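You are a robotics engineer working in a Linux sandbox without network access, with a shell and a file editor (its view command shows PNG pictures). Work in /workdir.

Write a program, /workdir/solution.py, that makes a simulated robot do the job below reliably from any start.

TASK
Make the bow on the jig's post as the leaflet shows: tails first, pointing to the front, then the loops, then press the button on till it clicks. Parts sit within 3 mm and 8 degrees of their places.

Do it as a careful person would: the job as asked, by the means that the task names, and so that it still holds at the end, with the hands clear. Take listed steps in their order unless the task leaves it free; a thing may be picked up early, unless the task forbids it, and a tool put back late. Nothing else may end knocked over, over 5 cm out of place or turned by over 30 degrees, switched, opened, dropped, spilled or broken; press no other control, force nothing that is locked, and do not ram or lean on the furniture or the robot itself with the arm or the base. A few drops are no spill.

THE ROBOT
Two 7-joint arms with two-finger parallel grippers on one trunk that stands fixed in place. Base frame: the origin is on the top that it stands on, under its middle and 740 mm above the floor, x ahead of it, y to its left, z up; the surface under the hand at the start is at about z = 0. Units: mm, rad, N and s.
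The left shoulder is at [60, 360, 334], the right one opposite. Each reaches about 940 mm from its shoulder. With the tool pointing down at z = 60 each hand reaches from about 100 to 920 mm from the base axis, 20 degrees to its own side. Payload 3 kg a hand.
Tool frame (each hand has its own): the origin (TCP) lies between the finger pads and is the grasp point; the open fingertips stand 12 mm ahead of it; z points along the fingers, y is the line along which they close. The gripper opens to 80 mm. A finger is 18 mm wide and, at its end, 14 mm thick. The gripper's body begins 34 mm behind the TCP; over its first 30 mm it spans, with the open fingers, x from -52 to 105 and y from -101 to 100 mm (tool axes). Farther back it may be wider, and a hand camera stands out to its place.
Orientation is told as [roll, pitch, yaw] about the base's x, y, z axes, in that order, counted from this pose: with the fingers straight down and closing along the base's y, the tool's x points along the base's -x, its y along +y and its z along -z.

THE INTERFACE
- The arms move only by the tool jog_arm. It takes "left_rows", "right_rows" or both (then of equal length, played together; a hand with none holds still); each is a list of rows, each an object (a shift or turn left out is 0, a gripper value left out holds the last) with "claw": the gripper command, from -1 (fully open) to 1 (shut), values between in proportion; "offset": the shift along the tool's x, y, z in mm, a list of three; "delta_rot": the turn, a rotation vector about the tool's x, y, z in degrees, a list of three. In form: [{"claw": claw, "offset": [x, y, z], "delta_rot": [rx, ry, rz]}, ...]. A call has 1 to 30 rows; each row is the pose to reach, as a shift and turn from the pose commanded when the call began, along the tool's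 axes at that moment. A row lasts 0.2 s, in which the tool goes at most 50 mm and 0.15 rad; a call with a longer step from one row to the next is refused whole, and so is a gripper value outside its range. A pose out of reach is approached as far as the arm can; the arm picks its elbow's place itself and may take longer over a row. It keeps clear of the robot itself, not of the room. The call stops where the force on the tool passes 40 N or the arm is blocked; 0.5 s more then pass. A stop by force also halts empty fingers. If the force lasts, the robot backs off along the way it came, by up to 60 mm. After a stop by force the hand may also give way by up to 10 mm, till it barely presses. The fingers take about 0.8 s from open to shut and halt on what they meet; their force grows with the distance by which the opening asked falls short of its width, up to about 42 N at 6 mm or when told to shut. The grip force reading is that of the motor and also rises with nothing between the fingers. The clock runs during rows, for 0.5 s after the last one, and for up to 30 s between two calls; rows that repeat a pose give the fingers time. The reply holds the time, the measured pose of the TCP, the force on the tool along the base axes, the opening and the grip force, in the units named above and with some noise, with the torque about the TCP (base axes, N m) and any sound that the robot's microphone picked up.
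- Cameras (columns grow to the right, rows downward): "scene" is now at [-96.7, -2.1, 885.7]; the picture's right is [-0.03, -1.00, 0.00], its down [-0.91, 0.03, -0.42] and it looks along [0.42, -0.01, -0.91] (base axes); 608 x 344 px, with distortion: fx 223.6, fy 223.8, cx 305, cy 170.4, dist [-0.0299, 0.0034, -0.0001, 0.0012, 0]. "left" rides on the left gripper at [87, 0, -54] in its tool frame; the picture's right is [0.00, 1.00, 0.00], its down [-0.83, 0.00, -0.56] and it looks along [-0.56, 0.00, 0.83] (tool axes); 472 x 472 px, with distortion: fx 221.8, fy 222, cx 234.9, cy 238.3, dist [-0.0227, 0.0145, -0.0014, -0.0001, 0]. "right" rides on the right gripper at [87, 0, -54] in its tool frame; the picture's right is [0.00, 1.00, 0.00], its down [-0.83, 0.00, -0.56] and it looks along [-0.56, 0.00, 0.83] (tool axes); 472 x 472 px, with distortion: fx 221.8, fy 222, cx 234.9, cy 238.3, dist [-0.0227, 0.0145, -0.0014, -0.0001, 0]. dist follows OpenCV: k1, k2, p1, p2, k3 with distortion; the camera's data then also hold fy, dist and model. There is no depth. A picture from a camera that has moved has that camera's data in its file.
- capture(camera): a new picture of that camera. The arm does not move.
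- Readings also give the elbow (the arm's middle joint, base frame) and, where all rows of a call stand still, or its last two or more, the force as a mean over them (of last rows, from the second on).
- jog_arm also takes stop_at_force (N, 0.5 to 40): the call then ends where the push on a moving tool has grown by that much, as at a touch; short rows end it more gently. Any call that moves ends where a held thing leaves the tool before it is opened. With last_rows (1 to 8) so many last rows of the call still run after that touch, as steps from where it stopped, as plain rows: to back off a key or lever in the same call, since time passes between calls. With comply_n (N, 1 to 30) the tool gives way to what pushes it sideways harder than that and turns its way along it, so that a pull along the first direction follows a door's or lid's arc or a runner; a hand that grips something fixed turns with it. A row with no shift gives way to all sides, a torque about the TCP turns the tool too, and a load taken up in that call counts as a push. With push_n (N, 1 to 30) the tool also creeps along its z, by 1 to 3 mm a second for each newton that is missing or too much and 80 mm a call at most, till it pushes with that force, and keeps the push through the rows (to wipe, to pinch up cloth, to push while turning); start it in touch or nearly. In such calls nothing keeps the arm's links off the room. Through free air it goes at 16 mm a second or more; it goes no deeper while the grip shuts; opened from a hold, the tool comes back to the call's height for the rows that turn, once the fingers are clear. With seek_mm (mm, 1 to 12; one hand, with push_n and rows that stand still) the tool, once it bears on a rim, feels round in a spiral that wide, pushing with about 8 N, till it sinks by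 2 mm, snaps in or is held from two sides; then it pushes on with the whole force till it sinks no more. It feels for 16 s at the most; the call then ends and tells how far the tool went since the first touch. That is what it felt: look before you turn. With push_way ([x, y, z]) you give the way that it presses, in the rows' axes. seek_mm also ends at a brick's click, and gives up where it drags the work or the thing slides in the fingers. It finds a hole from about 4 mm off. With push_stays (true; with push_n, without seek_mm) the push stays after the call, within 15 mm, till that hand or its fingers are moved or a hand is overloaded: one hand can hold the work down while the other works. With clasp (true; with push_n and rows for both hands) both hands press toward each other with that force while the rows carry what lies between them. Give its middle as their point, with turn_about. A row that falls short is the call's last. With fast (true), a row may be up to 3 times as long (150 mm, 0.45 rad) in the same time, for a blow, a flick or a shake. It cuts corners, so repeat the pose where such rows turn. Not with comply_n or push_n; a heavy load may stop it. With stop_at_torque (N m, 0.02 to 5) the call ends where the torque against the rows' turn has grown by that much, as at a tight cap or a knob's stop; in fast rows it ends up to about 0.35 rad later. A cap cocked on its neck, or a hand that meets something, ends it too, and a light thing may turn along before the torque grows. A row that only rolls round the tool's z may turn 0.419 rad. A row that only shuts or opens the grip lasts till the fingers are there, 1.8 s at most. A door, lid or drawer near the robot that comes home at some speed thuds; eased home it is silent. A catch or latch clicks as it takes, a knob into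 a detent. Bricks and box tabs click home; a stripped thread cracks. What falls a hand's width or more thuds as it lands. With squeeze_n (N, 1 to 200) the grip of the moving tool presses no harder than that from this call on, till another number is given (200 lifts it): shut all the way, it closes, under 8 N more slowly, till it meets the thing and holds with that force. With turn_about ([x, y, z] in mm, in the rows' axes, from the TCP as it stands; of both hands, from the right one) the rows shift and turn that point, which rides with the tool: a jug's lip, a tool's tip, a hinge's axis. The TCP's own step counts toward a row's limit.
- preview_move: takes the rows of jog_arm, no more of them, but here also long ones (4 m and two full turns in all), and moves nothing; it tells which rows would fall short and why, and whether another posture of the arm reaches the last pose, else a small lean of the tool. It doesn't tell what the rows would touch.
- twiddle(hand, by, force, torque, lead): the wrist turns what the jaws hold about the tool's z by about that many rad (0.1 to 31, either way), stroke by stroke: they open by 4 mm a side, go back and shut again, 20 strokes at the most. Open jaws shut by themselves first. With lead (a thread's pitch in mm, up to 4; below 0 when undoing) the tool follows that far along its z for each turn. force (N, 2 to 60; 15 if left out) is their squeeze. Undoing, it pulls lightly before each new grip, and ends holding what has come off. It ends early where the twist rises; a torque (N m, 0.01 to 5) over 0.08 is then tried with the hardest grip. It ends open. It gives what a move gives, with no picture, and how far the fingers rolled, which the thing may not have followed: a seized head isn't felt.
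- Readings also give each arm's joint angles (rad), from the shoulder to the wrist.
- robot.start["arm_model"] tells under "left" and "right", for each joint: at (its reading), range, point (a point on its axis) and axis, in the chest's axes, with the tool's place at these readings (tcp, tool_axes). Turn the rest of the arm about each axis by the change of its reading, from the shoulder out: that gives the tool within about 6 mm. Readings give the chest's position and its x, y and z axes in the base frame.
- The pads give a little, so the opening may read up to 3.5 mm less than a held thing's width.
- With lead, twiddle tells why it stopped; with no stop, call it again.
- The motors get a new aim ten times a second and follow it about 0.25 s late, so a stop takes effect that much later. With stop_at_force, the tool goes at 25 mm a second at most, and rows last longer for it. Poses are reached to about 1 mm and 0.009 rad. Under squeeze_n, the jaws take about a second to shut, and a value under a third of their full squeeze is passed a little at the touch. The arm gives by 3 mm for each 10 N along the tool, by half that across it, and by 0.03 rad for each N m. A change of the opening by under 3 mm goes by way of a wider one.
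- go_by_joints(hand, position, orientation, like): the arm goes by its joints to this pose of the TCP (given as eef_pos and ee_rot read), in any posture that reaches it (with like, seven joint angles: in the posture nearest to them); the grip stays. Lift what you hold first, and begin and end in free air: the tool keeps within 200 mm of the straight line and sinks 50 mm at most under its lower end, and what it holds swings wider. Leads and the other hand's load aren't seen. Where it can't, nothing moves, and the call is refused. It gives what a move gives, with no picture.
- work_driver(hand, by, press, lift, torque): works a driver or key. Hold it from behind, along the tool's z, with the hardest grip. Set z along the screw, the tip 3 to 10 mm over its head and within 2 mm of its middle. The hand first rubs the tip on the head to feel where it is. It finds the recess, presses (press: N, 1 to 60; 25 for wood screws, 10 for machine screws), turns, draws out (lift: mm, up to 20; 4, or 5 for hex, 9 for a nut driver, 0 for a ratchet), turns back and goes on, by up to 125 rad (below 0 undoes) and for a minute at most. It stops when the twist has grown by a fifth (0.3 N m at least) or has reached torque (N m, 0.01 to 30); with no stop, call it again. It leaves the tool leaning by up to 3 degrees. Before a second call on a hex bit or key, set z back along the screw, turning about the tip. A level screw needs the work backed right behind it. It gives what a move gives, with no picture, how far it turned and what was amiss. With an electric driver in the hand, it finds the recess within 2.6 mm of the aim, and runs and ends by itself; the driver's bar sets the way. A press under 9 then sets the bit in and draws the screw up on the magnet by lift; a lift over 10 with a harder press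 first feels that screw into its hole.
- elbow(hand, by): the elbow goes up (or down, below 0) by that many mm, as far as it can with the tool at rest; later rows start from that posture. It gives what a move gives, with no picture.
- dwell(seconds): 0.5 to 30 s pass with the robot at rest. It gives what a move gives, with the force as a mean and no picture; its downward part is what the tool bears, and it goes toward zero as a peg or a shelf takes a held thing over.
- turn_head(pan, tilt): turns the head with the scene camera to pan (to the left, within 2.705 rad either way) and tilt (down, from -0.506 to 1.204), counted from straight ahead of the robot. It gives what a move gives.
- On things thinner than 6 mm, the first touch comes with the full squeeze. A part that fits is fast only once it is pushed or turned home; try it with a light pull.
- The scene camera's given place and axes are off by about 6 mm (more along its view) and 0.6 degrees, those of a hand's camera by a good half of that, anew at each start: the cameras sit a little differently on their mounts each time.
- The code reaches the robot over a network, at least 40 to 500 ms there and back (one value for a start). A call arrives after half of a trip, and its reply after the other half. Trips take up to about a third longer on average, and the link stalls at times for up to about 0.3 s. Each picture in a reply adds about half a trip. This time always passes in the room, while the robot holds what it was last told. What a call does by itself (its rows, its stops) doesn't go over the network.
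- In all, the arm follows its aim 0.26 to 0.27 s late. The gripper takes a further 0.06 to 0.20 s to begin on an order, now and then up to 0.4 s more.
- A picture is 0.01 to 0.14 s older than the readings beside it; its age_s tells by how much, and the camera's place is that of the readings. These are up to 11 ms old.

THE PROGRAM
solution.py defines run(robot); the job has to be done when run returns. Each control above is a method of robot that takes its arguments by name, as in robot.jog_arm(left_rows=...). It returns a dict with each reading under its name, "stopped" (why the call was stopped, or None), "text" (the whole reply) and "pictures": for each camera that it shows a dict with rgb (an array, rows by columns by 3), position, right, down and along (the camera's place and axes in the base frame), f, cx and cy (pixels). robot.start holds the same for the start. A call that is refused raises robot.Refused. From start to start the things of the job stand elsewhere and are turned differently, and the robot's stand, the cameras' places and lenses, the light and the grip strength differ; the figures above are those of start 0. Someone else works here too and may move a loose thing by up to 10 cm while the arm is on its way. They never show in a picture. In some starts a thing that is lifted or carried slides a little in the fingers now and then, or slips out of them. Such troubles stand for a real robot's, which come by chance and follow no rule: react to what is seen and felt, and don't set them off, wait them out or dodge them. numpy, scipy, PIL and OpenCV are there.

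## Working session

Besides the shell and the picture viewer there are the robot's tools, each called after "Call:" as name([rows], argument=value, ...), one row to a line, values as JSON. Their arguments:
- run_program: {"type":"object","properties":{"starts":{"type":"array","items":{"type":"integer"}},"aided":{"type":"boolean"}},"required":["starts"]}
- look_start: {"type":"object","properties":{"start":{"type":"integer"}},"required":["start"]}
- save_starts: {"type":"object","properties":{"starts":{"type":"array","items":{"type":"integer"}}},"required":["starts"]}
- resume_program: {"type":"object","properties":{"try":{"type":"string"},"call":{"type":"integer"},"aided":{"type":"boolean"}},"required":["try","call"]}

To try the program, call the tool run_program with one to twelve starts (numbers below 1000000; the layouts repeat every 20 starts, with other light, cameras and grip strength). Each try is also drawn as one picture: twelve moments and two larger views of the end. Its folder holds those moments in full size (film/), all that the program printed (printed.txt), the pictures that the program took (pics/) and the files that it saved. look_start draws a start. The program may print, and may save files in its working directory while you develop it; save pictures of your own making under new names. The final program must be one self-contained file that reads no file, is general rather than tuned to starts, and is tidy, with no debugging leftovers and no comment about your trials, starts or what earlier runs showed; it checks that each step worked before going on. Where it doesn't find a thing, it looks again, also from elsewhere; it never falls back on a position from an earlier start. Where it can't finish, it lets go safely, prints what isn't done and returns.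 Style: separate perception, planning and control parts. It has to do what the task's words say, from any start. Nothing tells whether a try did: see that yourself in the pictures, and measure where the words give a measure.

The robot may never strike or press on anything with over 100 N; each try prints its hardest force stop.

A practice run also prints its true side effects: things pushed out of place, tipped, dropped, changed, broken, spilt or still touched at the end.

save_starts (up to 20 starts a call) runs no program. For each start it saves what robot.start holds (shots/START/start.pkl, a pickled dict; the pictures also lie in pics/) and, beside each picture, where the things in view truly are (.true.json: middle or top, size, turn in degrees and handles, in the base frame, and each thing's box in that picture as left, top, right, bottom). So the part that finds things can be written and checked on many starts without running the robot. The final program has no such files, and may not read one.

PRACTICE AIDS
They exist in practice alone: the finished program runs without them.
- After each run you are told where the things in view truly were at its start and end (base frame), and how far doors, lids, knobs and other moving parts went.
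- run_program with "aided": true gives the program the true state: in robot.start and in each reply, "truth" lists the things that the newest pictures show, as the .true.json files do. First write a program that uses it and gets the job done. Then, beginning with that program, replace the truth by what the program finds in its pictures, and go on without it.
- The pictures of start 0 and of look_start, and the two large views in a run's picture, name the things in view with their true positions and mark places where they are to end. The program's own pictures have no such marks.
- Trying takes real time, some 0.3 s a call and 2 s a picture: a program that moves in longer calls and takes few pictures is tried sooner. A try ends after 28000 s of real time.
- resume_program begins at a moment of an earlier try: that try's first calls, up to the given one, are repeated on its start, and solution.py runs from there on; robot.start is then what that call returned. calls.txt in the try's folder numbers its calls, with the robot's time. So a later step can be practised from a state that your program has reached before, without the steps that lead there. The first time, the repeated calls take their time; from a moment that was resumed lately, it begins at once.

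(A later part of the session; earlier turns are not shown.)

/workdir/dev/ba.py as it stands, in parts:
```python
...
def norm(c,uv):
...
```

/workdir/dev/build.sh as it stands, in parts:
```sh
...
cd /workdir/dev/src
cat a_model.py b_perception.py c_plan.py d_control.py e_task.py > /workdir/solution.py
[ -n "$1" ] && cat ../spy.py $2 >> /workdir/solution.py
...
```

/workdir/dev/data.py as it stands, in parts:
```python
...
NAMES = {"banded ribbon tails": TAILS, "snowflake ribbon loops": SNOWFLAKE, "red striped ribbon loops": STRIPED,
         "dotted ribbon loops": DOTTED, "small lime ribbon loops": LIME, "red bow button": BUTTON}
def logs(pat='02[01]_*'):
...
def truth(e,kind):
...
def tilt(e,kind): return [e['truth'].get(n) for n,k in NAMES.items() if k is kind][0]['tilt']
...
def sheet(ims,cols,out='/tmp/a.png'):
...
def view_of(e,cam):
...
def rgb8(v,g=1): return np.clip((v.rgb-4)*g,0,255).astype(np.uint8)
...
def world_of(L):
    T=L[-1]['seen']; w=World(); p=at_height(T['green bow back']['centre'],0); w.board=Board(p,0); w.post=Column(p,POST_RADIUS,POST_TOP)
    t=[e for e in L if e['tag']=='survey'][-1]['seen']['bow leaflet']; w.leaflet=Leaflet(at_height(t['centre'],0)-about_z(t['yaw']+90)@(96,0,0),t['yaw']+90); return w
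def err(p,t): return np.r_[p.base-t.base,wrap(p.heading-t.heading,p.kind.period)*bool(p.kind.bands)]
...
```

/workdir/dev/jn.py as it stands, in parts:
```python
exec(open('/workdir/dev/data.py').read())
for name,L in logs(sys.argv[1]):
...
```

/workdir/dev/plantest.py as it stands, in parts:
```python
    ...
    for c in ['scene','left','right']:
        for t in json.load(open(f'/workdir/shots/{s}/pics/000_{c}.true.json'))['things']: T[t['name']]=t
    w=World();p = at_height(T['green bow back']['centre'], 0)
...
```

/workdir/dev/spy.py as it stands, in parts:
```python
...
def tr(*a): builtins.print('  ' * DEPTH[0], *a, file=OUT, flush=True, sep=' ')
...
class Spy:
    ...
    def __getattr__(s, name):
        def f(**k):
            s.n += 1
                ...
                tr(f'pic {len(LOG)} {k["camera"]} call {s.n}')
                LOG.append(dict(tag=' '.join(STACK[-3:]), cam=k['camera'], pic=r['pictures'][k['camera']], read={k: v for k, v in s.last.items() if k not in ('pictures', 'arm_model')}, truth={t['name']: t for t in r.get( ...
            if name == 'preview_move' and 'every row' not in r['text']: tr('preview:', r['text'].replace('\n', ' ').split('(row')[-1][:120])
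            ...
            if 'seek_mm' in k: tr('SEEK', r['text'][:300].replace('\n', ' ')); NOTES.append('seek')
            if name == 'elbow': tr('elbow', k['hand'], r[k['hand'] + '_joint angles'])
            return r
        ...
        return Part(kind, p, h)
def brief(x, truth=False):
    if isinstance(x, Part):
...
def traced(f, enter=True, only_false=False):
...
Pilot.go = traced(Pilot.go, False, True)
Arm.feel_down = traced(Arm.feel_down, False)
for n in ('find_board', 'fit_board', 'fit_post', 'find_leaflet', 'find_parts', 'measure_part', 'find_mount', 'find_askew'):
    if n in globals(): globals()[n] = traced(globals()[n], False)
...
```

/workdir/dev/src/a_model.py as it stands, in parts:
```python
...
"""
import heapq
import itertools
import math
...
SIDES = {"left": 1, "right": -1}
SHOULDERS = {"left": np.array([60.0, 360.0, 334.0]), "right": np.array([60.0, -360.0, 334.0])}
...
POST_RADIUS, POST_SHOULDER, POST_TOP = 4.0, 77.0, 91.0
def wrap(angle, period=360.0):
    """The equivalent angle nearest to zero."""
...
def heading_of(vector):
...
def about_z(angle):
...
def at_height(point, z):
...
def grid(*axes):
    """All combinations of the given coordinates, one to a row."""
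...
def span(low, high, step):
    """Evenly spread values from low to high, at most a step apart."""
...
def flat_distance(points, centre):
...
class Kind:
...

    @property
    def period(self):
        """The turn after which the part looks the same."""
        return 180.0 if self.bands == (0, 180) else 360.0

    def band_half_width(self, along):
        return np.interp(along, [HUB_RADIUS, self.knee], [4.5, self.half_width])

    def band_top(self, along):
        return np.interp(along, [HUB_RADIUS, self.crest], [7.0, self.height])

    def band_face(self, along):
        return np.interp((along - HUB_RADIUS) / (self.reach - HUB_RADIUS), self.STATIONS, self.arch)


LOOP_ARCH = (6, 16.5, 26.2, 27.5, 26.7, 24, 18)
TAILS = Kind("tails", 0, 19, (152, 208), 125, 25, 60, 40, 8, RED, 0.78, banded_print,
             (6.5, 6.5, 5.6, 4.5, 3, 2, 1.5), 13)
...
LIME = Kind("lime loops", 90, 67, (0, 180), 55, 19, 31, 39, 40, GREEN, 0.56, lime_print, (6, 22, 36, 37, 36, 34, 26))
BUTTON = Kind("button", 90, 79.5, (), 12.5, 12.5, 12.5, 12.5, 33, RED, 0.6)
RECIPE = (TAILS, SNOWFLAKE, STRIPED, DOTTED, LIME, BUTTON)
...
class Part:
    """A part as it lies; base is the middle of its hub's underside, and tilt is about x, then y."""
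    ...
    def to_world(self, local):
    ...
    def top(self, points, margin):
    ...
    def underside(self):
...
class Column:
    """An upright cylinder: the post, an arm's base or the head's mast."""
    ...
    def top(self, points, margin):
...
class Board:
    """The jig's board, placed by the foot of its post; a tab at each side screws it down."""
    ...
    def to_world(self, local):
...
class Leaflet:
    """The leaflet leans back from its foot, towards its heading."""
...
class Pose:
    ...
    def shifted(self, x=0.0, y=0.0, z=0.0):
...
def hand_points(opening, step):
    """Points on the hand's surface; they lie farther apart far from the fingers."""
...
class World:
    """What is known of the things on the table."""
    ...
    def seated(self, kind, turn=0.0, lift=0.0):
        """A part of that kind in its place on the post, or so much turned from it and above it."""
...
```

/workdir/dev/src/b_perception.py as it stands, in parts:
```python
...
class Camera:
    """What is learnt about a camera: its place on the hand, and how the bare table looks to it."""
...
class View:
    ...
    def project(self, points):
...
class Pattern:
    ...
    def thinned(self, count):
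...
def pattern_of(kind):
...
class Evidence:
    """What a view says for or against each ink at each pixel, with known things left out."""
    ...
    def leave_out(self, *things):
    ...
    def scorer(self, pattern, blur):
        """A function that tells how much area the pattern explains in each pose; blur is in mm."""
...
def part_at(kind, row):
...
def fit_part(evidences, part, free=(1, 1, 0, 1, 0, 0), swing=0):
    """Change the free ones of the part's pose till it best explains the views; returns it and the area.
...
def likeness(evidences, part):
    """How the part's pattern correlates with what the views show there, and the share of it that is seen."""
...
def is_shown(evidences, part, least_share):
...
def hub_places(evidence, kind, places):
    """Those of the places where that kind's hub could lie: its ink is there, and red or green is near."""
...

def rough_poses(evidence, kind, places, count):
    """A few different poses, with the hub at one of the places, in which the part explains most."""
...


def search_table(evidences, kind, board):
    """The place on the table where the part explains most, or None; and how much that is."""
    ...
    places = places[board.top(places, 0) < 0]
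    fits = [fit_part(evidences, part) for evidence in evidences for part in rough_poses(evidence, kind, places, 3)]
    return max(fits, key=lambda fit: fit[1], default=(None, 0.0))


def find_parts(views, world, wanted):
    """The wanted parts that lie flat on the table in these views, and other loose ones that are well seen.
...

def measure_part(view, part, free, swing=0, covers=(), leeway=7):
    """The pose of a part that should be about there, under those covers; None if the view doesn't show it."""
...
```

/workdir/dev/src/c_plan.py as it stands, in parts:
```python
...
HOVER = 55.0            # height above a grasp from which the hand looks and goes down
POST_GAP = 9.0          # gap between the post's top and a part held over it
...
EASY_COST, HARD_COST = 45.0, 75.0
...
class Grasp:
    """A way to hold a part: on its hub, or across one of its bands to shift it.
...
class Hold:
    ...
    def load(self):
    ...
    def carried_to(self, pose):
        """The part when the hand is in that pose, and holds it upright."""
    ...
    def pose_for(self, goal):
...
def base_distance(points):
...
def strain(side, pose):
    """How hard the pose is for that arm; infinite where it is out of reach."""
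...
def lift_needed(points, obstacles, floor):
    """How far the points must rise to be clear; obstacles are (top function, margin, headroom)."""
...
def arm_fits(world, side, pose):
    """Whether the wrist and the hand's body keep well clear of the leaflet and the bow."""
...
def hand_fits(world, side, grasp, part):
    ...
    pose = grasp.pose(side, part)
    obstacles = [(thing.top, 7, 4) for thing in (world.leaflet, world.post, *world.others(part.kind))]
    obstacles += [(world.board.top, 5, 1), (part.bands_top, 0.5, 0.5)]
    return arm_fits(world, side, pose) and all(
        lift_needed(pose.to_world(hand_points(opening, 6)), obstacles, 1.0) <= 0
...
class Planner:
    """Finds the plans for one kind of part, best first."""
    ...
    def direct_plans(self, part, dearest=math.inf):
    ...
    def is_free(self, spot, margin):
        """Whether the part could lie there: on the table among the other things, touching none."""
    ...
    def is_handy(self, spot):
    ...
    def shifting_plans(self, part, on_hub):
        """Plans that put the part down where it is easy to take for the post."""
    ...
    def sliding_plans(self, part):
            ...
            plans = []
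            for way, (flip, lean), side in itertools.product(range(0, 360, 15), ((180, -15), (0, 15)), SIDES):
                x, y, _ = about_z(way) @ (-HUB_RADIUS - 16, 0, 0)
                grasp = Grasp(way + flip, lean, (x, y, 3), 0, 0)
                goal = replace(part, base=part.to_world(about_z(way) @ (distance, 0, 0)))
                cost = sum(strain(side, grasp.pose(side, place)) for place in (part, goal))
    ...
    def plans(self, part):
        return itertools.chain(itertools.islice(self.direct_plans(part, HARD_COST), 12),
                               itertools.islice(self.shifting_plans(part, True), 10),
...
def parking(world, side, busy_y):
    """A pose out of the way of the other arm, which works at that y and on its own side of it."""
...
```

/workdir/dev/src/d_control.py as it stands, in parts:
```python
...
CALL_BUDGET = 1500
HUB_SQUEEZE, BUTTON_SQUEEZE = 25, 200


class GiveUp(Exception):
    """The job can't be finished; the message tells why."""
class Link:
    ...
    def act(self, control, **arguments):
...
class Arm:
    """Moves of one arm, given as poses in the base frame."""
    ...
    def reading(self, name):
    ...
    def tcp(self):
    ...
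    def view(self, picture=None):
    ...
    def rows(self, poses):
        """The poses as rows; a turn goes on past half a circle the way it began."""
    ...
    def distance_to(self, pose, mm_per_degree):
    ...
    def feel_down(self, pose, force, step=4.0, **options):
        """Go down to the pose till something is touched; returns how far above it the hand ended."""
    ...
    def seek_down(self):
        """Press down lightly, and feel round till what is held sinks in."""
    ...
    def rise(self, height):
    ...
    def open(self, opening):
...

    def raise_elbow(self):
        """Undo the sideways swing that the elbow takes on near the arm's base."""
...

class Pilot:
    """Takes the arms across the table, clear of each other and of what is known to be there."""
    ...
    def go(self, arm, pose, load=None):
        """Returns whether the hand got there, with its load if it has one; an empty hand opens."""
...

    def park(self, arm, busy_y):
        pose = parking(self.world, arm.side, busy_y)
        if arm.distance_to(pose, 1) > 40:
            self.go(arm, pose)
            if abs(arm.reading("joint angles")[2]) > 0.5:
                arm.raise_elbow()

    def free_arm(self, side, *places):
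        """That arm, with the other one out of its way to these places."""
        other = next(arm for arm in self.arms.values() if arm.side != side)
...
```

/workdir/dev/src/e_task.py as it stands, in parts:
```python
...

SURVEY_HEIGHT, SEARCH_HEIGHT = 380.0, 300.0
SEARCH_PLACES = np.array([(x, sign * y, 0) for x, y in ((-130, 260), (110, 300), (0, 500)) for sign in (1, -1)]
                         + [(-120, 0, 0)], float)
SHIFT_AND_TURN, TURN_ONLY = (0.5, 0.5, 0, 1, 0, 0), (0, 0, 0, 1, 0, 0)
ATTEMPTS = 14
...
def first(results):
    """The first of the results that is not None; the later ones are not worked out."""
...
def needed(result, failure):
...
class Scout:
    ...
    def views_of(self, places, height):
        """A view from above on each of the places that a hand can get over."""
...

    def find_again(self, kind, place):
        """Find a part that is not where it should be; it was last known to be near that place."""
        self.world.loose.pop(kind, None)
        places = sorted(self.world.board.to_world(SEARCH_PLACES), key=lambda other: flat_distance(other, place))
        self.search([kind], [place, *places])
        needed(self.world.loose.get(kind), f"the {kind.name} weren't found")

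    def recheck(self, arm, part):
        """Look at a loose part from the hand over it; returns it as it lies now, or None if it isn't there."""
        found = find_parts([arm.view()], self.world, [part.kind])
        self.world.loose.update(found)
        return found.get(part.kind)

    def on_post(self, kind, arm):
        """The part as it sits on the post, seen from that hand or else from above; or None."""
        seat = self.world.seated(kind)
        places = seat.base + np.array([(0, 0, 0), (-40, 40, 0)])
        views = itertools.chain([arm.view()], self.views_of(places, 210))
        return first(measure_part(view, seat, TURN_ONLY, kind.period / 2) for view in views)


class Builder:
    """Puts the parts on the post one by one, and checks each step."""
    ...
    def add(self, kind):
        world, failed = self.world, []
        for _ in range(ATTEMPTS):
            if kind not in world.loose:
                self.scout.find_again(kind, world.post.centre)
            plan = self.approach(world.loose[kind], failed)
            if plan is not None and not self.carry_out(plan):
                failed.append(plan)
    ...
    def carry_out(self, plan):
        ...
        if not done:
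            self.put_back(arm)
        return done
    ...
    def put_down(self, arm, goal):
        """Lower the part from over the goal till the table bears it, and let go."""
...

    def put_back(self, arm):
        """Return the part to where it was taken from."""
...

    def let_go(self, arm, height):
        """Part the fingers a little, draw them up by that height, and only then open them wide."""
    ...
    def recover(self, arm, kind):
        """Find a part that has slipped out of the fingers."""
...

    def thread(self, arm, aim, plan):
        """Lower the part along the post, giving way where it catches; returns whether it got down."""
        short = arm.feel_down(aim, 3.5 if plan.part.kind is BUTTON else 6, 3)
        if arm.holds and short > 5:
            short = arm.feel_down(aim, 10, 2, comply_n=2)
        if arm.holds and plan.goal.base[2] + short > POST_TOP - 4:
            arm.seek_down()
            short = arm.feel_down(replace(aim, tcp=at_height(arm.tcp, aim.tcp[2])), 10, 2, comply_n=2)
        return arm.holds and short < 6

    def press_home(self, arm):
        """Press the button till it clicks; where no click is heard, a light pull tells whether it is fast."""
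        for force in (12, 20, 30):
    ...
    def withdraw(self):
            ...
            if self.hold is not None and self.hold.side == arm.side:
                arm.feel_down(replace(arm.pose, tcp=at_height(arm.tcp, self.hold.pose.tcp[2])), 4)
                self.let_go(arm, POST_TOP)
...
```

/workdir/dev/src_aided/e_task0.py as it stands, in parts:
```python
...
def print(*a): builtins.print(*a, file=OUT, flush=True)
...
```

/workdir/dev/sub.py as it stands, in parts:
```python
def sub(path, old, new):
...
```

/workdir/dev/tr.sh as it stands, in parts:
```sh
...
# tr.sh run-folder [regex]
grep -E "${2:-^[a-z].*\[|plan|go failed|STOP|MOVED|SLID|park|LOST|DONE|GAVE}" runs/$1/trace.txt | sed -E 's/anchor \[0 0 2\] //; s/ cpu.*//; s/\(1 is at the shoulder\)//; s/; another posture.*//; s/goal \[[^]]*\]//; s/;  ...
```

```bash
cd /workdir/dev; cat > lay.py <<'EOF'
exec(open('/workdir/dev/data.py').read())
def layout(s):
    """true start layout, from the shots and (for hidden parts) the logs"""
    T={}
    for f in sorted(glob.glob('/workdir/runs/02[0-3]_start*/log.pkl')):
        if int(f.split('start')[1].split('/')[0])%20==s:
            L=pickle.load(open(f,'rb'))
            for e in L[:5]: T.update({n:t for n,t in e['truth'].items() if n not in T})
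            break
    for c in ['scene','left','right']:
        for t in json.load(open(f'/workdir/shots/{s}/pics/000_{c}.true.json'))['things']: T[t['name']]=t
    return T
if not os.path.exists('/workdir/dev/layouts.pkl'): pickle.dump([layout(s) for s in range(20)],open('/workdir/dev/layouts.pkl','wb'))
LAY=pickle.load(open('/workdir/dev/layouts.pkl','rb'))
def world_at(s,kind=None,rng=None):
    T=LAY[s]; w=World(); p=at_height(T['green bow back']['centre'],0); n=(lambda sd,k=1: rng.normal(0,sd,k)) if rng else (lambda sd,k=1: np.zeros(k))
    w.post=Column(p,POST_RADIUS,POST_TOP); w.board=Board(p,0)
    t=T['bow leaflet']; w.leaflet=Leaflet(at_height(t['centre'],0)-about_z(t['yaw']+90)@(96,0,0)+(*n(2,2),0),t['yaw']+90+n(.5)[0])
    for nm,k in NAMES.items():
        if kind and RECIPE.index(k)<RECIPE.index(kind): w.stacked[k]=w.seated(k)
        elif nm in T:
            t=T[nm];h=t['yaw']+(90 if k is TAILS else 0)
            w.loose[k]=Part(k,at_height(t['centre'],0)+(about_z(h)@(56,0,0) if k is TAILS else 0)+(*n(1.2,2),0),h+n(.7)[0])
    return w
def short(pl):
    if pl is None: return 'NONE'
    g=pl.grasp; return f"{pl.side[0]} {g.twist}/{g.lean}{'' if g.on_hub else 'B' if g.width else 'PUSH'} {'d%.0f'%(pl.goal.base[2]-pl.part.kind.seat) if pl.onto_post else 'SHIFT'+str(np.round(pl.goal.base-pl.part.base)[:2])+'%.0f'%(pl.goal.heading-pl.part.heading)} c{pl.cost:.0f}"
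EOF
cat > t1.py <<'EOF'
exec(open('/workdir/dev/lay.py').read())
print([len([n for n in NAMES if n in T]) for T in LAY])
w=world_at(19,LIME); w.leaflet=Leaflet(np.array([523,7.5,0.]),-6.7); w.loose[LIME]=Part(LIME,np.array([459,-162.4,0]),83.)
part=w.loose[LIME]; P=Planner(w,LIME)
for distance in (40,60,80):
  for way in range(60,121,15):
    for (flip,lean),side in itertools.product(((180,-15),(0,15),(0,0),(180,0)),SIDES):
        x,y,_=about_z(way)@(-27,0,0); g=Grasp(way+flip,lean,(x,y,3),0,0); goal=replace(part,base=part.to_world(about_z(way)@(distance,0,0)))
        cost=sum(strain(side,g.pose(side,p)) for p in (part,goal))
        if distance==40 and way in(90,105) and side=='left':
            pose=g.pose(side,part); H=pose.to_world(hand_points(0,6))
            print(distance,way,flip,lean,side,round(cost),'free',P.is_free(goal,8),'arm',arm_fits(w,side,pose),'leaf %.1f own %.1f'%(lift_needed(H,[(w.leaflet.top,7,4)],1),lift_needed(H,[(part.bands_top,.5,.5)],1)),'handy',P.is_handy(goal))
EOF
timeout 300 python3 t1.py
```

```text
[6, 6, 6, 6, 6, 6, 6, 6, 6, 6, 6, 6, 6, 6, 6, 6, 6, 6, 6, 6]
40 90 180 -15 left 7 free True arm True leaf 3.7 own -2.0 handy True
40 90 0 15 left 4 free True arm True leaf 56.1 own -2.0 handy True
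40 90 0 0 left 5 free True arm True leaf 113.4 own -2.0 handy True
40 90 180 0 left 5 free True arm True leaf 20.3 own -2.0 handy True
40 105 180 -15 left 10 free True arm True leaf 7.5 own 3.9 handy True
40 105 0 15 left 3 free True arm True leaf 58.0 own 3.9 handy True
40 105 0 0 left 4 free True arm True leaf 114.3 own 4.2 handy True
40 105 180 0 left 6 free True arm True leaf 23.2 own 4.2 handy True
```

```bash
cd /workdir/dev; python3 - <<'EOF'
exec(open('/workdir/dev/sub.py').read())
sub('c_plan.py','''            for way, (flip, lean), side in itertools.product(range(0, 360, 15), ((180, -15), (0, 15)), SIDES):
                x, y, _ = about_z(way) @ (-HUB_RADIUS - 16, 0, 0)
                grasp = Grasp(way + flip, lean, (x, y, 3), 0, 0)
''','''            for way, flip, lean, side in itertools.product(range(0, 360, 15), (0, 180), (15, 30), SIDES):
                x, y, _ = about_z(way) @ (-HUB_RADIUS - 13 - lean / 5, 0, 0)
                grasp = Grasp(way + flip, -lean if flip else lean, (x, y, 3), 0, 0)
''')
EOF
cat > mc.py <<'EOF'
exec(open('/workdir/dev/lay.py').read())
import collections
seed,N=int(sys.argv[1]),int(sys.argv[2]); C=collections.Counter(); bad=[]; worst=0
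for s in range(seed%2,20,2):
    for k in RECIPE:
        for n in range(N):
            rng=np.random.default_rng([seed//2,s,RECIPE.index(k),n]); w=world_at(s,k,rng); p0=w.loose[k]; P=Planner(w,k)
            for _ in range(50 if n else 0):
                p=Part(k,p0.base+about_z(rng.uniform(0,360))@(rng.uniform(45,100),0,0),p0.heading+rng.normal(0,6))
                if P.is_free(p,6) and base_distance(p.underside())>95: w.loose[k]=p; break
            t=time.time(); pl=next(Planner(w,k).plans(w.loose[k]),None); t=time.time()-t; worst=max(worst,t)
            C['none' if pl is None else 'direct' if pl.onto_post and pl.cost<=HARD_COST else 'dear' if pl.onto_post else 'hub' if pl.grasp.on_hub else 'band' if pl.grasp.width else 'push']+=1
            if pl is None: print('NONE',seed//2,s,k.name[:4],n,np.round(w.loose[k].base),round(w.loose[k].heading),'base %.0f'%base_distance(w.loose[k].base),'t%.0f'%t,flush=True)
print(dict(C),'worst %.0f s'%worst)
EOF
(timeout 570 python3 mc.py 0 4 > /tmp/m0.txt 2>&1 &); timeout 570 python3 mc.py 1 4 > /tmp/m1.txt 2>&1; sleep 3; cat /tmp/m0.txt /tmp/m1.txt
```

```text
NONE 0 0 snow 3 [155. 299.   0.] -116 base 113 t2
NONE 0 4 lime 2 [ 495. -156.    0.] -78 base 481 t12
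NONE 0 6 lime 1 [470. -90.   0.] 91 base 491 t17
NONE 0 8 stri 2 [ 173. -323.    0.] -67 base 119 t2
NONE 0 7 snow 2 [202. 345.   0.] -93 base 142 t2
NONE 0 9 snow 2 [184. 304.   0.] -115 base 136 t2
NONE 0 15 stri 3 [ 245. -382.    0.] -96 base 186 t3
```

```bash
cd /workdir/dev; pkill -f mc.py; python3 - <<'EOF'
exec(open('/workdir/dev/sub.py').read())
# ---- control: posture
between('d_control.py','    def raise_elbow','class Pilot','''    @property
    def swing(self):
        """How far the upper arm is twisted, in rad; the elbow swings aside when the hand nears the base."""
        return abs(self.reading("joint angles")[2])

    def raise_elbow(self):
        self.link.act("elbow", hand=self.side, by=300)

    def untwist(self):
        """Bring the arm back to its plain posture; the hand strays meanwhile, so it has to be high up."""
        heading = math.radians(heading_of(self.tcp - SHOULDERS[self.side]))
        with contextlib.suppress(self.link.robot.Refused):
            self.link.act("go_by_joints", hand=self.side, position=self.tcp.tolist(),
                          orientation=list(self.reading("ee_rot")), like=[heading, *PLAIN_POSTURE])


''')
sub('d_control.py','HUB_SQUEEZE, BUTTON_SQUEEZE = 25, 200\n','HUB_SQUEEZE, BUTTON_SQUEEZE = 25, 200\nPLAIN_POSTURE = (-0.5, 0.0, 2.5, 0.0, 1.1, 0.0)     # the joints after the first, with the elbow up\n')
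sub('a_model.py','import heapq\n','import contextlib\nimport heapq\n')
between('d_control.py','    def park(','    def free_arm','''    def park(self, arm, busy_y):
        pose = parking(self.world, arm.side, busy_y)
        if arm.distance_to(pose, 1) > 40 and self.go(arm, pose):
            if arm.swing > 0.5:
                arm.raise_elbow()
            if arm.swing > 1.2 and arm.rise(60):
                arm.untwist()

''')
# ---- task
sub('e_task.py','''        world, failed = self.world, []
        for _ in range(ATTEMPTS):
''','''        world, failed = self.world, []
        for arm in self.arms.values():
            if arm.swing > 1.2:
                self.pilot.park(arm, world.post.centre[1])
        for _ in range(ATTEMPTS):
''')
between('e_task.py','    def thread','    def press_home','''    def thread(self, arm, aim, plan):
        """Lower the part along the post; where it catches, give way and feel round. Returns whether it got down."""
        short = arm.feel_down(aim, 3.5 if plan.part.kind is BUTTON else 6, 3)
        for attempt in range(4):
            if arm.holds and short > 5:
                if attempt:
                    arm.seek_down()
                    aim = replace(aim, tcp=at_height(arm.tcp, aim.tcp[2]))
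                short = arm.feel_down(aim, 10, 2, comply_n=2)
        return arm.holds and short <= 5

''')
between('e_task.py','    def put_back','    def let_go','''    def put_back(self, arm, part):
        """Return the part to where it was taken from."""
        arm.rise(max(0.0, POST_TOP + POST_GAP - self.hold.carried_to(arm.pose).base[2]))
        if not (self.pilot.go(arm, self.hold.pose_for(part).shifted(z=HOVER), self.hold.load) and self.put_down(arm, part)):
            if arm.holds:
                raise GiveUp(f"the {part.kind.name} couldn't be put back")
            self.recover(arm, part.kind)

''')
sub('e_task.py','self.put_back(arm)','self.put_back(arm, plan.part)')
sub('e_task.py','arm.feel_down(replace(arm.pose, tcp=at_height(arm.tcp, self.hold.pose.tcp[2])), 4)','arm.feel_down(arm.pose.shifted(z=-self.hold.carried_to(arm.pose).base[2]), 4, 3)')
between('e_task.py','    def find_again','    def on_post','''    def find_again(self, kind, place):
        """Find a part that is not where it should be, however it lies; it was last known to be near that place."""
        self.world.loose.pop(kind, None)
        others = sorted(self.world.board.to_world(SEARCH_PLACES), key=lambda other: flat_distance(other, place))
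        part = first(self.inspect(kind, at_height(spot, 0)) for spot in (place, *others))
        if part is not None and not part.on_table and flat_distance(part.base, place) > 90:
            part = self.inspect(kind, at_height(part.base, 0)) or part
        self.world.loose[kind] = needed(part, f"the {kind.name} couldn't be found")

    def inspect(self, kind, place):
        views = list(self.views_of([place + (0, 70, 0), place - (0, 70, 0)], INSPECTION_HEIGHT))
        return find_resting(views, self.world, kind, place) if len(views) > 1 else None

    def recheck(self, arm, part):
        """Look at a loose part from the hand over it; returns it as it lies now, or None if it isn't there."""
        if not part.on_table:
            return measure_part(arm.view(), part, SHIFT_AND_TURN) and part
        found = find_parts([arm.view()], self.world, [part.kind])
        self.world.loose.update(found)
        return found.get(part.kind)

''')
sub('e_task.py','SURVEY_HEIGHT, SEARCH_HEIGHT = 380.0, 300.0','SURVEY_HEIGHT, SEARCH_HEIGHT, INSPECTION_HEIGHT = 380.0, 300.0, 220.0')
# ---- perception
between('b_perception.py','def rough_poses','def search_table','''def rough_poses(evidences, kind, places, count):
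    """A few different level poses, with the hub at one of the places, in which the part explains most."""
    scorers = [evidence.scorer(pattern_of(kind).thinned(100), 4) for evidence in evidences]
    for evidence in evidences:
        places = hub_places(evidence, kind, places)
    if len(places):
        batches = [np.column_stack([places, np.full(len(places), heading)])
                   for heading in (np.arange(0, kind.period, 9) if kind.bands else [0])]
        poses = np.vstack(batches)
        areas = np.concatenate([sum(scorer(batch) for scorer in scorers) for batch in batches])
        for _ in range(count):
            pose = poses[np.argmax(areas)]
            areas[(flat_distance(poses, pose) < 12) & (np.abs(wrap(poses[:, 3] - pose[3], kind.period)) < 20)] = -np.inf
            yield part_at(kind, pose)


''')
sub('b_perception.py','for part in rough_poses(evidence, kind, places, 3)]','for part in rough_poses([evidence], kind, places, 3)]')
sub('b_perception.py','def measure_part(','''def find_resting(views, world, kind, place):
    """The part however it has come to rest near that place, from views of it from two sides; or None."""
    evidences = [Evidence(view, world.board).leave_out(world.leaflet) for view in views]
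    places = place + grid(span(-240, 240, 5), span(-240, 240, 5), span(0, 72, 12))
    things = [world.board, *world.others(kind)]
    ceiling = np.max([thing.top(places, kind.reach / 2) for thing in things], axis=0)
    places = places[(places[:, 2] <= np.maximum(ceiling + 6, 0)) & (places[:, 2] > world.board.top(places, 0) - 8)]
    fits = [fit_part(evidences, part, (1, 1, 1, 1, 1, 1))[0] for part in rough_poses(evidences, kind, places, 10)]
    part = max((part for part in fits if is_shown(evidences, part, 0.5)),
               key=lambda part: likeness(evidences, part)[0], default=None)
    if part is not None and part.base[2] < 4 and math.hypot(*part.tilt) < 4:
        return fit_part(evidences, Part(kind, at_height(part.base, 0), part.heading))[0]
    return part


def measure_part(''')
# ---- plan
sub('c_plan.py','''        return itertools.chain(itertools.islice(self.direct_plans(part, HARD_COST), 12),''','''        """Straight to the post if that is easy, else by way of a better place; never straight if it lies askew."""
        if not part.on_table:
            return itertools.chain(*(itertools.islice(self.shifting_plans(part, on_hub), 10) for on_hub in (True, False)))
        return itertools.chain(itertools.islice(self.direct_plans(part, HARD_COST), 12),''')
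sub('c_plan.py','''    obstacles = [(thing.top, 7, 4) for thing in (world.leaflet, world.post, *world.others(part.kind))]
    obstacles += [(world.board.top, 5, 1), (part.bands_top, 0.5, 0.5)]
''','''    obstacles = [(world.leaflet.top, 7, 4), (world.post.top, 5, 4), (part.bands_top, 0.5, 0.5)]
    if part.on_table:
        obstacles += [(world.board.top, 5, 1), *((other.top, 7, 4) for other in world.others(part.kind))]
    else:
        obstacles += [(thing.top, 2, -1) for thing in (world.board, *world.others(part.kind))]
''')
sub('/workdir/dev/spy.py',"'find_askew'","'find_resting'")
sub('/workdir/dev/spy.py',"            if name == 'elbow': tr('elbow', k['hand'], r[k['hand'] + '_joint angles'])","            if name in ('elbow', 'go_by_joints'): tr(name, k['hand'], r[k['hand'] + '_joint angles']); NOTES.extend(['untwist'] * (name != 'elbow'))")
sub('/workdir/dev/spy.py',"truth={t['name']: t for t in r.get('truth', [])}, seen=dict(s.T)))","truth={t['name']: t for t in r.get('truth', [])}, seen=dict(s.T), world=plain_world(), cam_state=cam_state()))")
sub('/workdir/dev/spy.py',"def brief(x, truth=False):","""BUILDER = [None]
_init = Builder.__init__
def _keep(self, robot): _init(self, robot); BUILDER[0] = self
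Builder.__init__ = _keep
def plain_world():
    w = BUILDER[0].world; P = lambda d: {k.name: (p.base, p.heading, tuple(p.tilt)) for k, p in d.items()}
    return dict(board=w.board and (w.board.centre, w.board.heading), leaflet=w.leaflet and (w.leaflet.foot, w.leaflet.heading), loose=P(w.loose), stacked=P(w.stacked))
def cam_state(): return {s: (a.camera.mount, a.camera.wood) for s, a in BUILDER[0].arms.items()}
def brief(x, truth=False):""")
sub('/workdir/dev/spy.py',"Arm.feel_down = traced(Arm.feel_down, False)","""_fd = traced(Arm.feel_down, False)
def _feel(self, *a, **k):
    r = _fd(self, *a, **k)
    if r > 5 and 'press_home' not in STACK: tr('   force', self.reading('wrist_force'), 'off', self.tcp - a[0].tcp, self.reading('joint angles'), str(self.link.readings['stopped'])[:60])
    return r
Arm.feel_down = _feel""")
EOF
cat > rig_drop.py <<'EOF'

def rig(spy):
    """DEV: let each part fall once, somewhere on its way to the post."""
    import random
    rng = random.Random(int(abs(spy.start['left_eef_pos'][0]) * 10) + RIG_SEED); dropped = []; state = {}
    carry, jog = Builder.carry, Arm.jog
    def rigged_carry(self, arm, plan):
        k = plan.part.kind
        if plan.onto_post and dropped.count(k) < RIG_TIMES.get(k.name[:3], 0):
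            dropped.append(k); state['n'] = 0; state['kind'] = k
        try: return carry(self, arm, plan)
        finally: state.clear()
    def rigged_jog(self, rows, **o):
        if state:
            state['n'] += 1
            if state['n'] == 2:
                i = int(rng.uniform(*RIG_SHARE) * (len(rows) - 3)); rows = [dict(r) for r in rows[:i + 4]]
                rows[i]['claw'] = -0.1; jog(self, rows, **o); jog(self, [{'claw': 1.0}]); state.clear()
                return 'dropped'
        return jog(self, rows, **o)
    Builder.carry, Arm.jog = rigged_carry, rigged_jog
EOF
(cat rig_drop.py; echo "RIG_SEED=0; RIG_SHARE=(0.1,0.7); RIG_TIMES=dict(tai=1,sno=1,str=1,dot=1,lim=1,but=1)") > /tmp/rig.py; ./build.sh dev /tmp/rig.py
```

```text
1923 /workdir/solution.py
```

Call:
run_program(starts=[49,45,44,58], aided=true)

```text
start 49: the program ran to its end; ended at 194 s after 118 calls; force stops 0; side effects: none; picture: runs/027_start49/film.png
truly, at the start (base frame, mm): banded ribbon tails middle [444.0, 309.0, 6.0], turned -87.0 degrees; snowflake ribbon loops middle [256.0, 319.0, 15.0], turned -111.0 degrees; red striped ribbon loops middle [256.0, -233.0, 15.0], turned -106.0 degrees; dotted ribbon loops middle [374.0, -307.0, 15.0], turned -91.0 degrees; small lime ribbon loops middle [457.0, -231.0, 20.0], turned -110.0 degrees; red bow button middle [546.0, -275.0, 17.0], turned -9.0 degrees; bow leaflet middle [634.0, -16.0, 133.0], turned -88.0 degrees; green bow back middle [360.0, 20.0, 51.0], turned -90.0 degrees
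truly, at the end (base frame, mm): banded ribbon tails middle [305.0, 20.0, 25.0], turned -90.0 degrees; snowflake ribbon loops middle [321.0, 161.0, 28.0], turned 177.0 degrees; red striped ribbon loops middle [256.0, -233.0, 15.0], turned -106.0 degrees; dotted ribbon loops middle [374.0, -307.0, 15.0], turned -91.0 degrees; small lime ribbon loops middle [457.0, -231.0, 20.0], turned -110.0 degrees; red bow button middle [546.0, -275.0, 17.0], turned -9.0 degrees
Stopped: no hand can take the snowflake loops.
Not done: the snowflake loops: not on the post; the striped loops: not on the post; the dotted loops: not on the post; the lime loops: not on the post; the button: not on the post.
true turns [0, 57, 14, 89, -20] calls 118 !go find_again recover !go find_again recover untwist

start 45: the program ran to its end; ended at 700 s after 382 calls; force stops 0; side effects: none; picture: runs/027_start45/film.png
truly, at the start (base frame, mm): banded ribbon tails middle [466.0, 407.0, 6.0], turned -80.0 degrees; snowflake ribbon loops middle [232.0, 345.0, 15.0], turned 64.0 degrees; red striped ribbon loops middle [220.0, -193.0, 15.0], turned 59.0 degrees; dotted ribbon loops middle [368.0, -145.0, 15.0], turned -112.0 degrees; small lime ribbon loops middle [489.0, -141.0, 20.0], turned -118.0 degrees; red bow button middle [537.0, -265.0, 17.0], turned -139.0 degrees; bow leaflet middle [651.0, 85.0, 133.0], turned -91.0 degrees; green bow back middle [360.0, 120.0, 51.0], turned -90.0 degrees
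truly, at the end (base frame, mm): banded ribbon tails middle [305.0, 112.0, 25.0], turned -82.0 degrees; snowflake ribbon loops middle [359.0, 120.0, 46.0], turned -50.0 degrees; red striped ribbon loops middle [359.0, 120.0, 58.0], turned 70.0 degrees; dotted ribbon loops middle [359.0, 119.0, 70.0], turned -170.0 degrees; small lime ribbon loops middle [359.0, 119.0, 87.0], turned -90.0 degrees; red bow button middle [360.0, 120.0, 96.0], turned -134.0 degrees
The bow is made.
true turns [8, 10, 10, 10, 0] calls 382 !go find_again recover !go find_again recover untwist !go find_again recover !go find_again recover !go find_again recover !go find_again recover

start 44: the program ran to its end; ended at 746 s after 427 calls; force stops 0; side effects: none; picture: runs/027_start44/film.png
truly, at the start (base frame, mm): banded ribbon tails middle [480.0, 415.0, 6.0], turned -97.0 degrees; snowflake ribbon loops middle [252.0, 423.0, 15.0], turned 89.0 degrees; red striped ribbon loops middle [154.0, -74.0, 15.0], turned -111.0 degrees; dotted ribbon loops middle [346.0, -196.0, 15.0], turned -94.0 degrees; small lime ribbon loops middle [443.0, -132.0, 20.0], turned -79.0 degrees; red bow button middle [463.0, -243.0, 17.0], turned -106.0 degrees; bow leaflet middle [602.0, 74.0, 133.0], turned -87.0 degrees; green bow back middle [360.0, 120.0, 51.0], turned -90.0 degrees
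truly, at the end (base frame, mm): banded ribbon tails middle [304.0, 120.0, 25.0], turned -89.0 degrees; snowflake ribbon loops middle [359.0, 121.0, 46.0], turned -61.0 degrees; red striped ribbon loops middle [359.0, 121.0, 58.0], turned -120.0 degrees; dotted ribbon loops middle [359.0, 121.0, 70.0], turned 180.0 degrees; small lime ribbon loops middle [444.0, -53.0, 19.0], turned -151.0 degrees; red bow button middle [463.0, -243.0, 17.0], turned -106.0 degrees
Stopped: the lime loops couldn't be found.
Not done: the lime loops: not on the post; the button: not on the post.
true turns [1, -1, 0, 0, -61] calls 427 !go find_again recover !go find_again recover untwist !go find_again recover !go find_again recover !go find_again recover

start 58: the program ran to its end; ended at 520 s after 306 calls; force stops 0; side effects: none; picture: runs/027_start58/film.png
truly, at the start (base frame, mm): banded ribbon tails middle [457.0, 572.0, 6.0], turned -96.0 degrees; snowflake ribbon loops middle [183.0, 553.0, 15.0], turned -120.0 degrees; red striped ribbon loops middle [194.0, 65.0, 15.0], turned -97.0 degrees; dotted ribbon loops middle [311.0, 51.0, 15.0], turned -104.0 degrees; small lime ribbon loops middle [448.0, 85.0, 20.0], turned -95.0 degrees; red bow button middle [574.0, -39.0, 17.0], turned -122.0 degrees; bow leaflet middle [633.0, 245.0, 133.0], turned -86.0 degrees; green bow back middle [360.0, 320.0, 51.0], turned -90.0 degrees
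truly, at the end (base frame, mm): banded ribbon tails middle [304.0, 321.0, 25.0], turned -90.0 degrees; snowflake ribbon loops middle [360.0, 320.0, 46.0], turned 122.0 degrees; red striped ribbon loops middle [360.0, 320.0, 58.0], turned 59.0 degrees; dotted ribbon loops middle [360.0, 320.0, 70.0], turned -1.0 degrees; small lime ribbon loops middle [431.0, 150.0, 21.0], turned -99.0 degrees; red bow button middle [574.0, -39.0, 17.0], turned -122.0 degrees
Stopped: no hand can take the lime loops.
Not done: the lime loops: not on the post; the button: not on the post.
true turns [0, 2, -1, -1, -9] calls 306 !go find_again recover !go find_again recover !go find_again recover !go find_again recover !go find_again recover
```

```bash
cd /workdir; for s in 49 45 44 58; do echo == $s; grep -E "find_resting|approach ->|lower_to -> F|take -> F|STOP|put_back" runs/027_start$s/trace.txt | awk '/find_resting/{p=3} p>0{print; p--}' | sed -E 's/^ +//; s/find_resting\(([a-z]+) [^)]*\)/R \1/; s/< approach -> Plan//' | cut -c1-135 | grep -v " post "; done
cd dev; cat >> data.py <<'EOF'
KN={k.name:k for k in RECIPE}
def eview(e): return view_of(e,Camera(*e['cam_state'][e['cam']]))
def eworld(e):
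    d=e['world']; w=World(); w.board=Board(*d['board']); w.post=Column(w.board.centre,POST_RADIUS,POST_TOP); w.leaflet=Leaflet(*d['leaflet'])
    w.loose={KN[n]:Part(KN[n],*v) for n,v in d['loose'].items()}; w.stacked={KN[n]:Part(KN[n],*v) for n,v in d['stacked'].items()}; return w
def inspections(pat):
    for name,L in logs(pat):
        i=0
        while i<len(L)-1:
            e=L[i]
            if 'inspect:' in e['tag'] and L[i+1]['tag']==e['tag']:
                k=[k for k in RECIPE if e['tag'].endswith(k.name[:4])][0]; yield name,i,k,L[i:i+2]; i+=2
            else: i+=1
def crop(v,p,r=130,size=250):
    c=v.project(np.array(p,float)); rad=r*v.lens[0,0]/np.linalg.norm(v.position-p); M=np.array([[size/2/rad,0,size/2-c[0]*size/2/rad],[0,size/2/rad,size/2-c[1]*size/2/rad]])
    return cv2.warpAffine(rgb8(v,1.2),M,(size,size),flags=cv2.INTER_CUBIC)
EOF
cat > insp.py <<'EOF'
exec(open('/workdir/dev/data.py').read())
ims=[];last=None
for name,i,k,es in inspections(sys.argv[1]):
    t=truth(es[0],k) or truth(es[1],k)
    if t is None or (last is not None and np.allclose(last,t.base)) : continue
    tl=tilt(es[0],k) if truth(es[0],k) else tilt(es[1],k)
    last=t.base
    if len(sys.argv)>2 and tl<2 and t.base[2]==0: continue
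    im=crop(eview(es[0]),t.base,130 if k.bands else 60,210); cv2.putText(im,f"{name[9:]}:{i} t{tl} z{t.base[2]:.0f}",(2,12),0,.45,(0,255,255),1); ims.append(im)
sheet(ims,6)
EOF
python3 insp.py '027_*'
```

```text
== 49
= R tail -> tail[467.3 331.8   0. ] h361 ERR[-0.7  0.8  0.   0.6] tilt0 cpu 8
= R snow -> snow[321.1 152.3  16.1] h-3 t[-44.5   1.5] ERR[ 0.1 -8.7  3.1 -0.2] tilt42 cpu 13
== 45
= R tail -> tail[495. 376.   0.] h368 ERR[0.6 1.2 0.  0.2] tilt0 cpu 8
= R snow -> snow[289.5 243.4  17.4] h9 t[-2.1 -0.7] ERR[ 0.5  0.4 -0.6  1. ] tilt0 cpu 11
(left 0/25 w22 SHIFT snow[289.5 323.4   0. ] h9 c3) cpu 5
= R stri -> stri[ 260.7 -108.4    0. ] h33 ERR[ 0.7 -0.4  0.  -0.4] tilt0 cpu 7
= R dott -> None cpu 8
= R dott -> None cpu 11
= R dott -> dott[360.1 -10.9  22.7] h40 t[38.3 18.8] ERR[-3.9  9.1  1.7  9.9] tilt40 cpu 10
(right 10/18 w22 SHIFT dott[360.1 -90.9   0. ] h10 c11) cpu 7
= R lime -> lime[453.4 -68.    0. ] h69 ERR[ 0.4 -0.   0.   0.5] tilt0 cpu 9
= R butt -> butt[ 532.3 -236.7    0. ] h0 ERR[0.3 0.3 0.  0. ] tilt0 
== 44
= R tail -> tail[455.2 318.    0. ] h352 ERR[-2.3  0.8  0.   0.4] tilt3 cpu 9
(left 180/25 w22 SHIFT tail[415.2 318.    0. ] h262 c46) cpu 6
= R snow -> snow[262.  390.3   0. ] h73 ERR[ 0.  -0.7  0.   0.4] tilt0 cpu 6
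= R stri -> stri[218.3  -5.4  10.9] h69 t[  2.6 -12.8] ERR[ 4.3  0.6 -0.1 -0.3] tilt14 cpu 6
= R stri -> stri[218.1  -4.6  12.3] h68 t[  1.1 -14.2] ERR[ 4.1  1.4  1.3 -0.6] tilt14 cpu 9
(right 0/25 w22 SHIFT stri[178.1  -4.6   0. ] h98 c3) cpu 8
= R dott -> dott[ 350.5 -124.4    0. ] h66 ERR[ 0.5 -0.4  0.   0.1] tilt0 cpu 7
= R lime -> None cpu 7
= R lime -> None cpu 6
= R lime -> None cpu 6
= R lime -> None cpu 7
= R lime -> None 
= R lime -> lime[427.9  -0.6  27.3] h60 t[51.4 -1.6] ERR[ 0.9 16.4  7.3 10.7] tilt48 cpu 7
= R lime -> None cpu 6
= R lime -> None cpu 7
= R lime -> None cpu 11
= R lime -> None cpu 6
= R lime -> None cpu 6
= R lime -> None 
= R lime -> None 
= R lime -> None cpu 6
= R lime -> None 
== 58
= R tail -> tail[425.6 460.4  12.7] h-5 t[-9.2 -0.2] ERR[-0.3 -1.7  0.7 -0.8] tilt9 cpu 8
(left 388/25 w50 SHIFT tail[425.6 500.4   0. ] h-65 c52) 
= R snow -> snow[208.  521.7   0. ] h49 ERR[-0.  -0.3  0.  -0.8] tilt0 cpu 11
= R stri -> stri[289.2 216.5  17.5] h-13 t[-0.2  0.4] ERR[-0.8 -0.5 -0.5 -1.2] tilt0 cpu 11
(right 180/18 w22 SHIFT stri[169.2 136.5   0. ] h-13 c5) cpu 6
= R dott -> dott[324.  136.8   9.6] h109 t[8.9 0.1] ERR[-1.   0.8  1.6 -0.8] tilt8 cpu 10
(right 0/25 w22 SHIFT dott[324.   96.8   0. ] h169 c4) cpu 9
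= R lime -> lime[429.2 150.9  -1. ] h83 t[7.7 5.1] ERR[-1.8  0.9 -1.   1.7] tilt6 cpu 7
= R lime -> lime[430.9 151.8  -1.3] h81 t[6.4 2.3] ERR[-0.1  1.8 -1.3  0.5] tilt6 cpu 7
```

View /tmp/a.png

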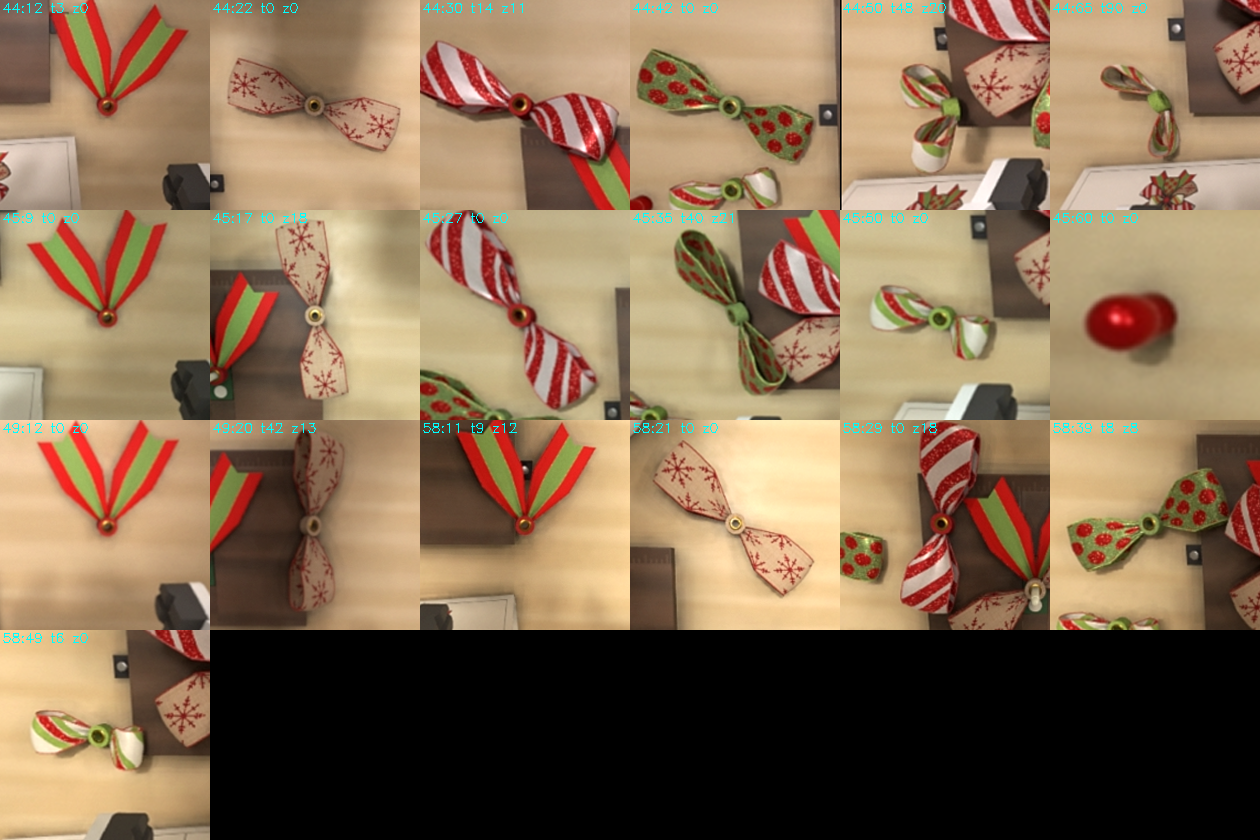

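```bash
cd /workdir; grep -H -E "left the tool" runs/0[12]*/trace.txt | sed -E 's/runs.//; s/.trace.txt: */ /; s/STOP//; s/stopped in//; s/: the held.*//' | tr '\n' ';'; echo; for f in $(grep -l "left the tool" runs/02[3-5]*/trace.txt); do grep -B6 -A9 "left the tool" $f | grep -E "carry\(|at Pose|take\(|find_parts|lower_to\(" | cut -c1-150; done; for f in $(grep -l LOST runs/0[12]*/trace.txt); do echo $f; grep -B4 -A1 LOST $f | grep -E "shut|over|^    +\[" | cut -c1-75 | tr '\n' ' '; echo; done; grep -A40 "find_resting(lime" runs/027_start44/trace.txt | grep -v "pic \|inspect\|elbow" | sed -n 5,22p | cut -c1-170
```

```text
021_start31   row 7 (left hand);021_start34   row 10 (left hand);021_start37   row 6 (left hand);023_start46  31  row 4 (right hand);025_start59  68  row 9 (left hand);
   > take(right Plan(right 10/35 w22 post tail[309.5 119.5  19. ] h0 c69)) call 28
   > carry(right Plan(right 10/35 w22 post tail[309.5 119.5  19. ] h0 c69)) call 30
        at Pose[365. 397.  71. 220.  35.   0.] [0.944, 1.079, 0.363, 1.253, -1.225, 0.545, -1.806]
         = find_parts([tail]) -> {snow[226.1 457.    0. ] h105 ERR[ 0.1 -2.   0.   0.4] tilt0, tail[358.5 396.5   0. ] h206 ERR[-0.2 -0.9  0.   0. ] t
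   > take(left Plan(left 0/30 w22 post snow[359.9 120.2  37.7] h-60 c20)) call 63
   > carry(left Plan(left 0/30 w22 post snow[359.9 120.2  37.7] h-60 c20)) call 65
        at Pose[308. 284.  72.   2.  30.   1.] [0.161, 0.068, 0.075, 2.808, 0.169, 0.785, 0.112]
         = find_parts([snow]) -> {snow[279.6 366.8   0. ] h33 ERR[-0.4  0.8  0.  -0.1] tilt0} 
runs/021_start31/trace.txt
   shut 22.0 [195. 572.   0.] h -106.0 tilt 0 z [0.0, 30.0]    over 0.1 [199. 567.   0.] h -108.0 tilt 0 z [0.0, 30.0] slid [-35.4  69.     [199. 567.   0.] h -108.0 tilt 0 z [0.0, 30.0] 
runs/021_start34/trace.txt
   shut 21.9 [512.1 227.7   0. ] h 226.0 tilt 0 z [0.0, 12.0]    over 0.0 [469.  146.1   0. ] h 248.0 tilt 0 z [0.0, 12.0] slid [-0.8 49.     [469.  146.1   0. ] h 248.0 tilt 0 z [0.0, 12.0] 
runs/021_start37/trace.txt
   shut 22.2 [480.9 308.9   0. ] h 4.0 tilt 0 z [0.0, 12.0]        ['heard: thud']    over 0.1 [481.2 308.8   0. ] h 24.0 tilt 0 z [0.0, 12.0] slid [-24.8   0     [481.2 308.8   0. ] h 24.0 tilt 0 z [0.0, 12.0] 
         = find_resting(lime [467.7 420.4   0. ]) -> None 
         = find_resting(lime [ 471.6 -179.6    0. ]) -> lime[427.9  -0.6  27.3] h60 t[51.4 -1.6] ERR[ 0.9 16.4  7.3 10.7] tilt48 cpu 7
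         = find_resting(lime [427.9  -0.6   0. ]) -> None cpu 6
   > approach(lime[427.9  -0.6  27.3] h60 t[51.4 -1.6]) call 354
     > recheck(left lime[427.9  -0.6  27.3] h60 t[51.4 -1.6]) call 358
       = measure_part(lime[427.9  -0.6  27.3] h60 t[51.4 -1.6]) -> None 
     > find_again(lime [427.9  -0.6  27.3]) call 359
         = find_resting(lime [427.9  -0.6   0. ]) -> None cpu 7
         = find_resting(lime [ 471.6 -179.6    0. ]) -> None cpu 11
         = find_resting(lime [239.7 118.9   0. ]) -> None cpu 6
         = find_resting(lime [ 231.4 -141.1    0. ]) -> None cpu 6
         = find_resting(lime [ 362.9 -380.3    0. ]) -> None 
         = find_resting(lime [467.7 420.4   0. ]) -> None 
         = find_resting(lime [228.  378.9   0. ]) -> None cpu 6
         = find_resting(lime [356.4 619.7   0. ]) -> None 
 > withdraw() call 424
 true turns [1, -1, 0, 0, -61] calls 427 !go find_again recover !go find_again recover untwist !go find_again recover !go find_again recover !go find_again recover
```

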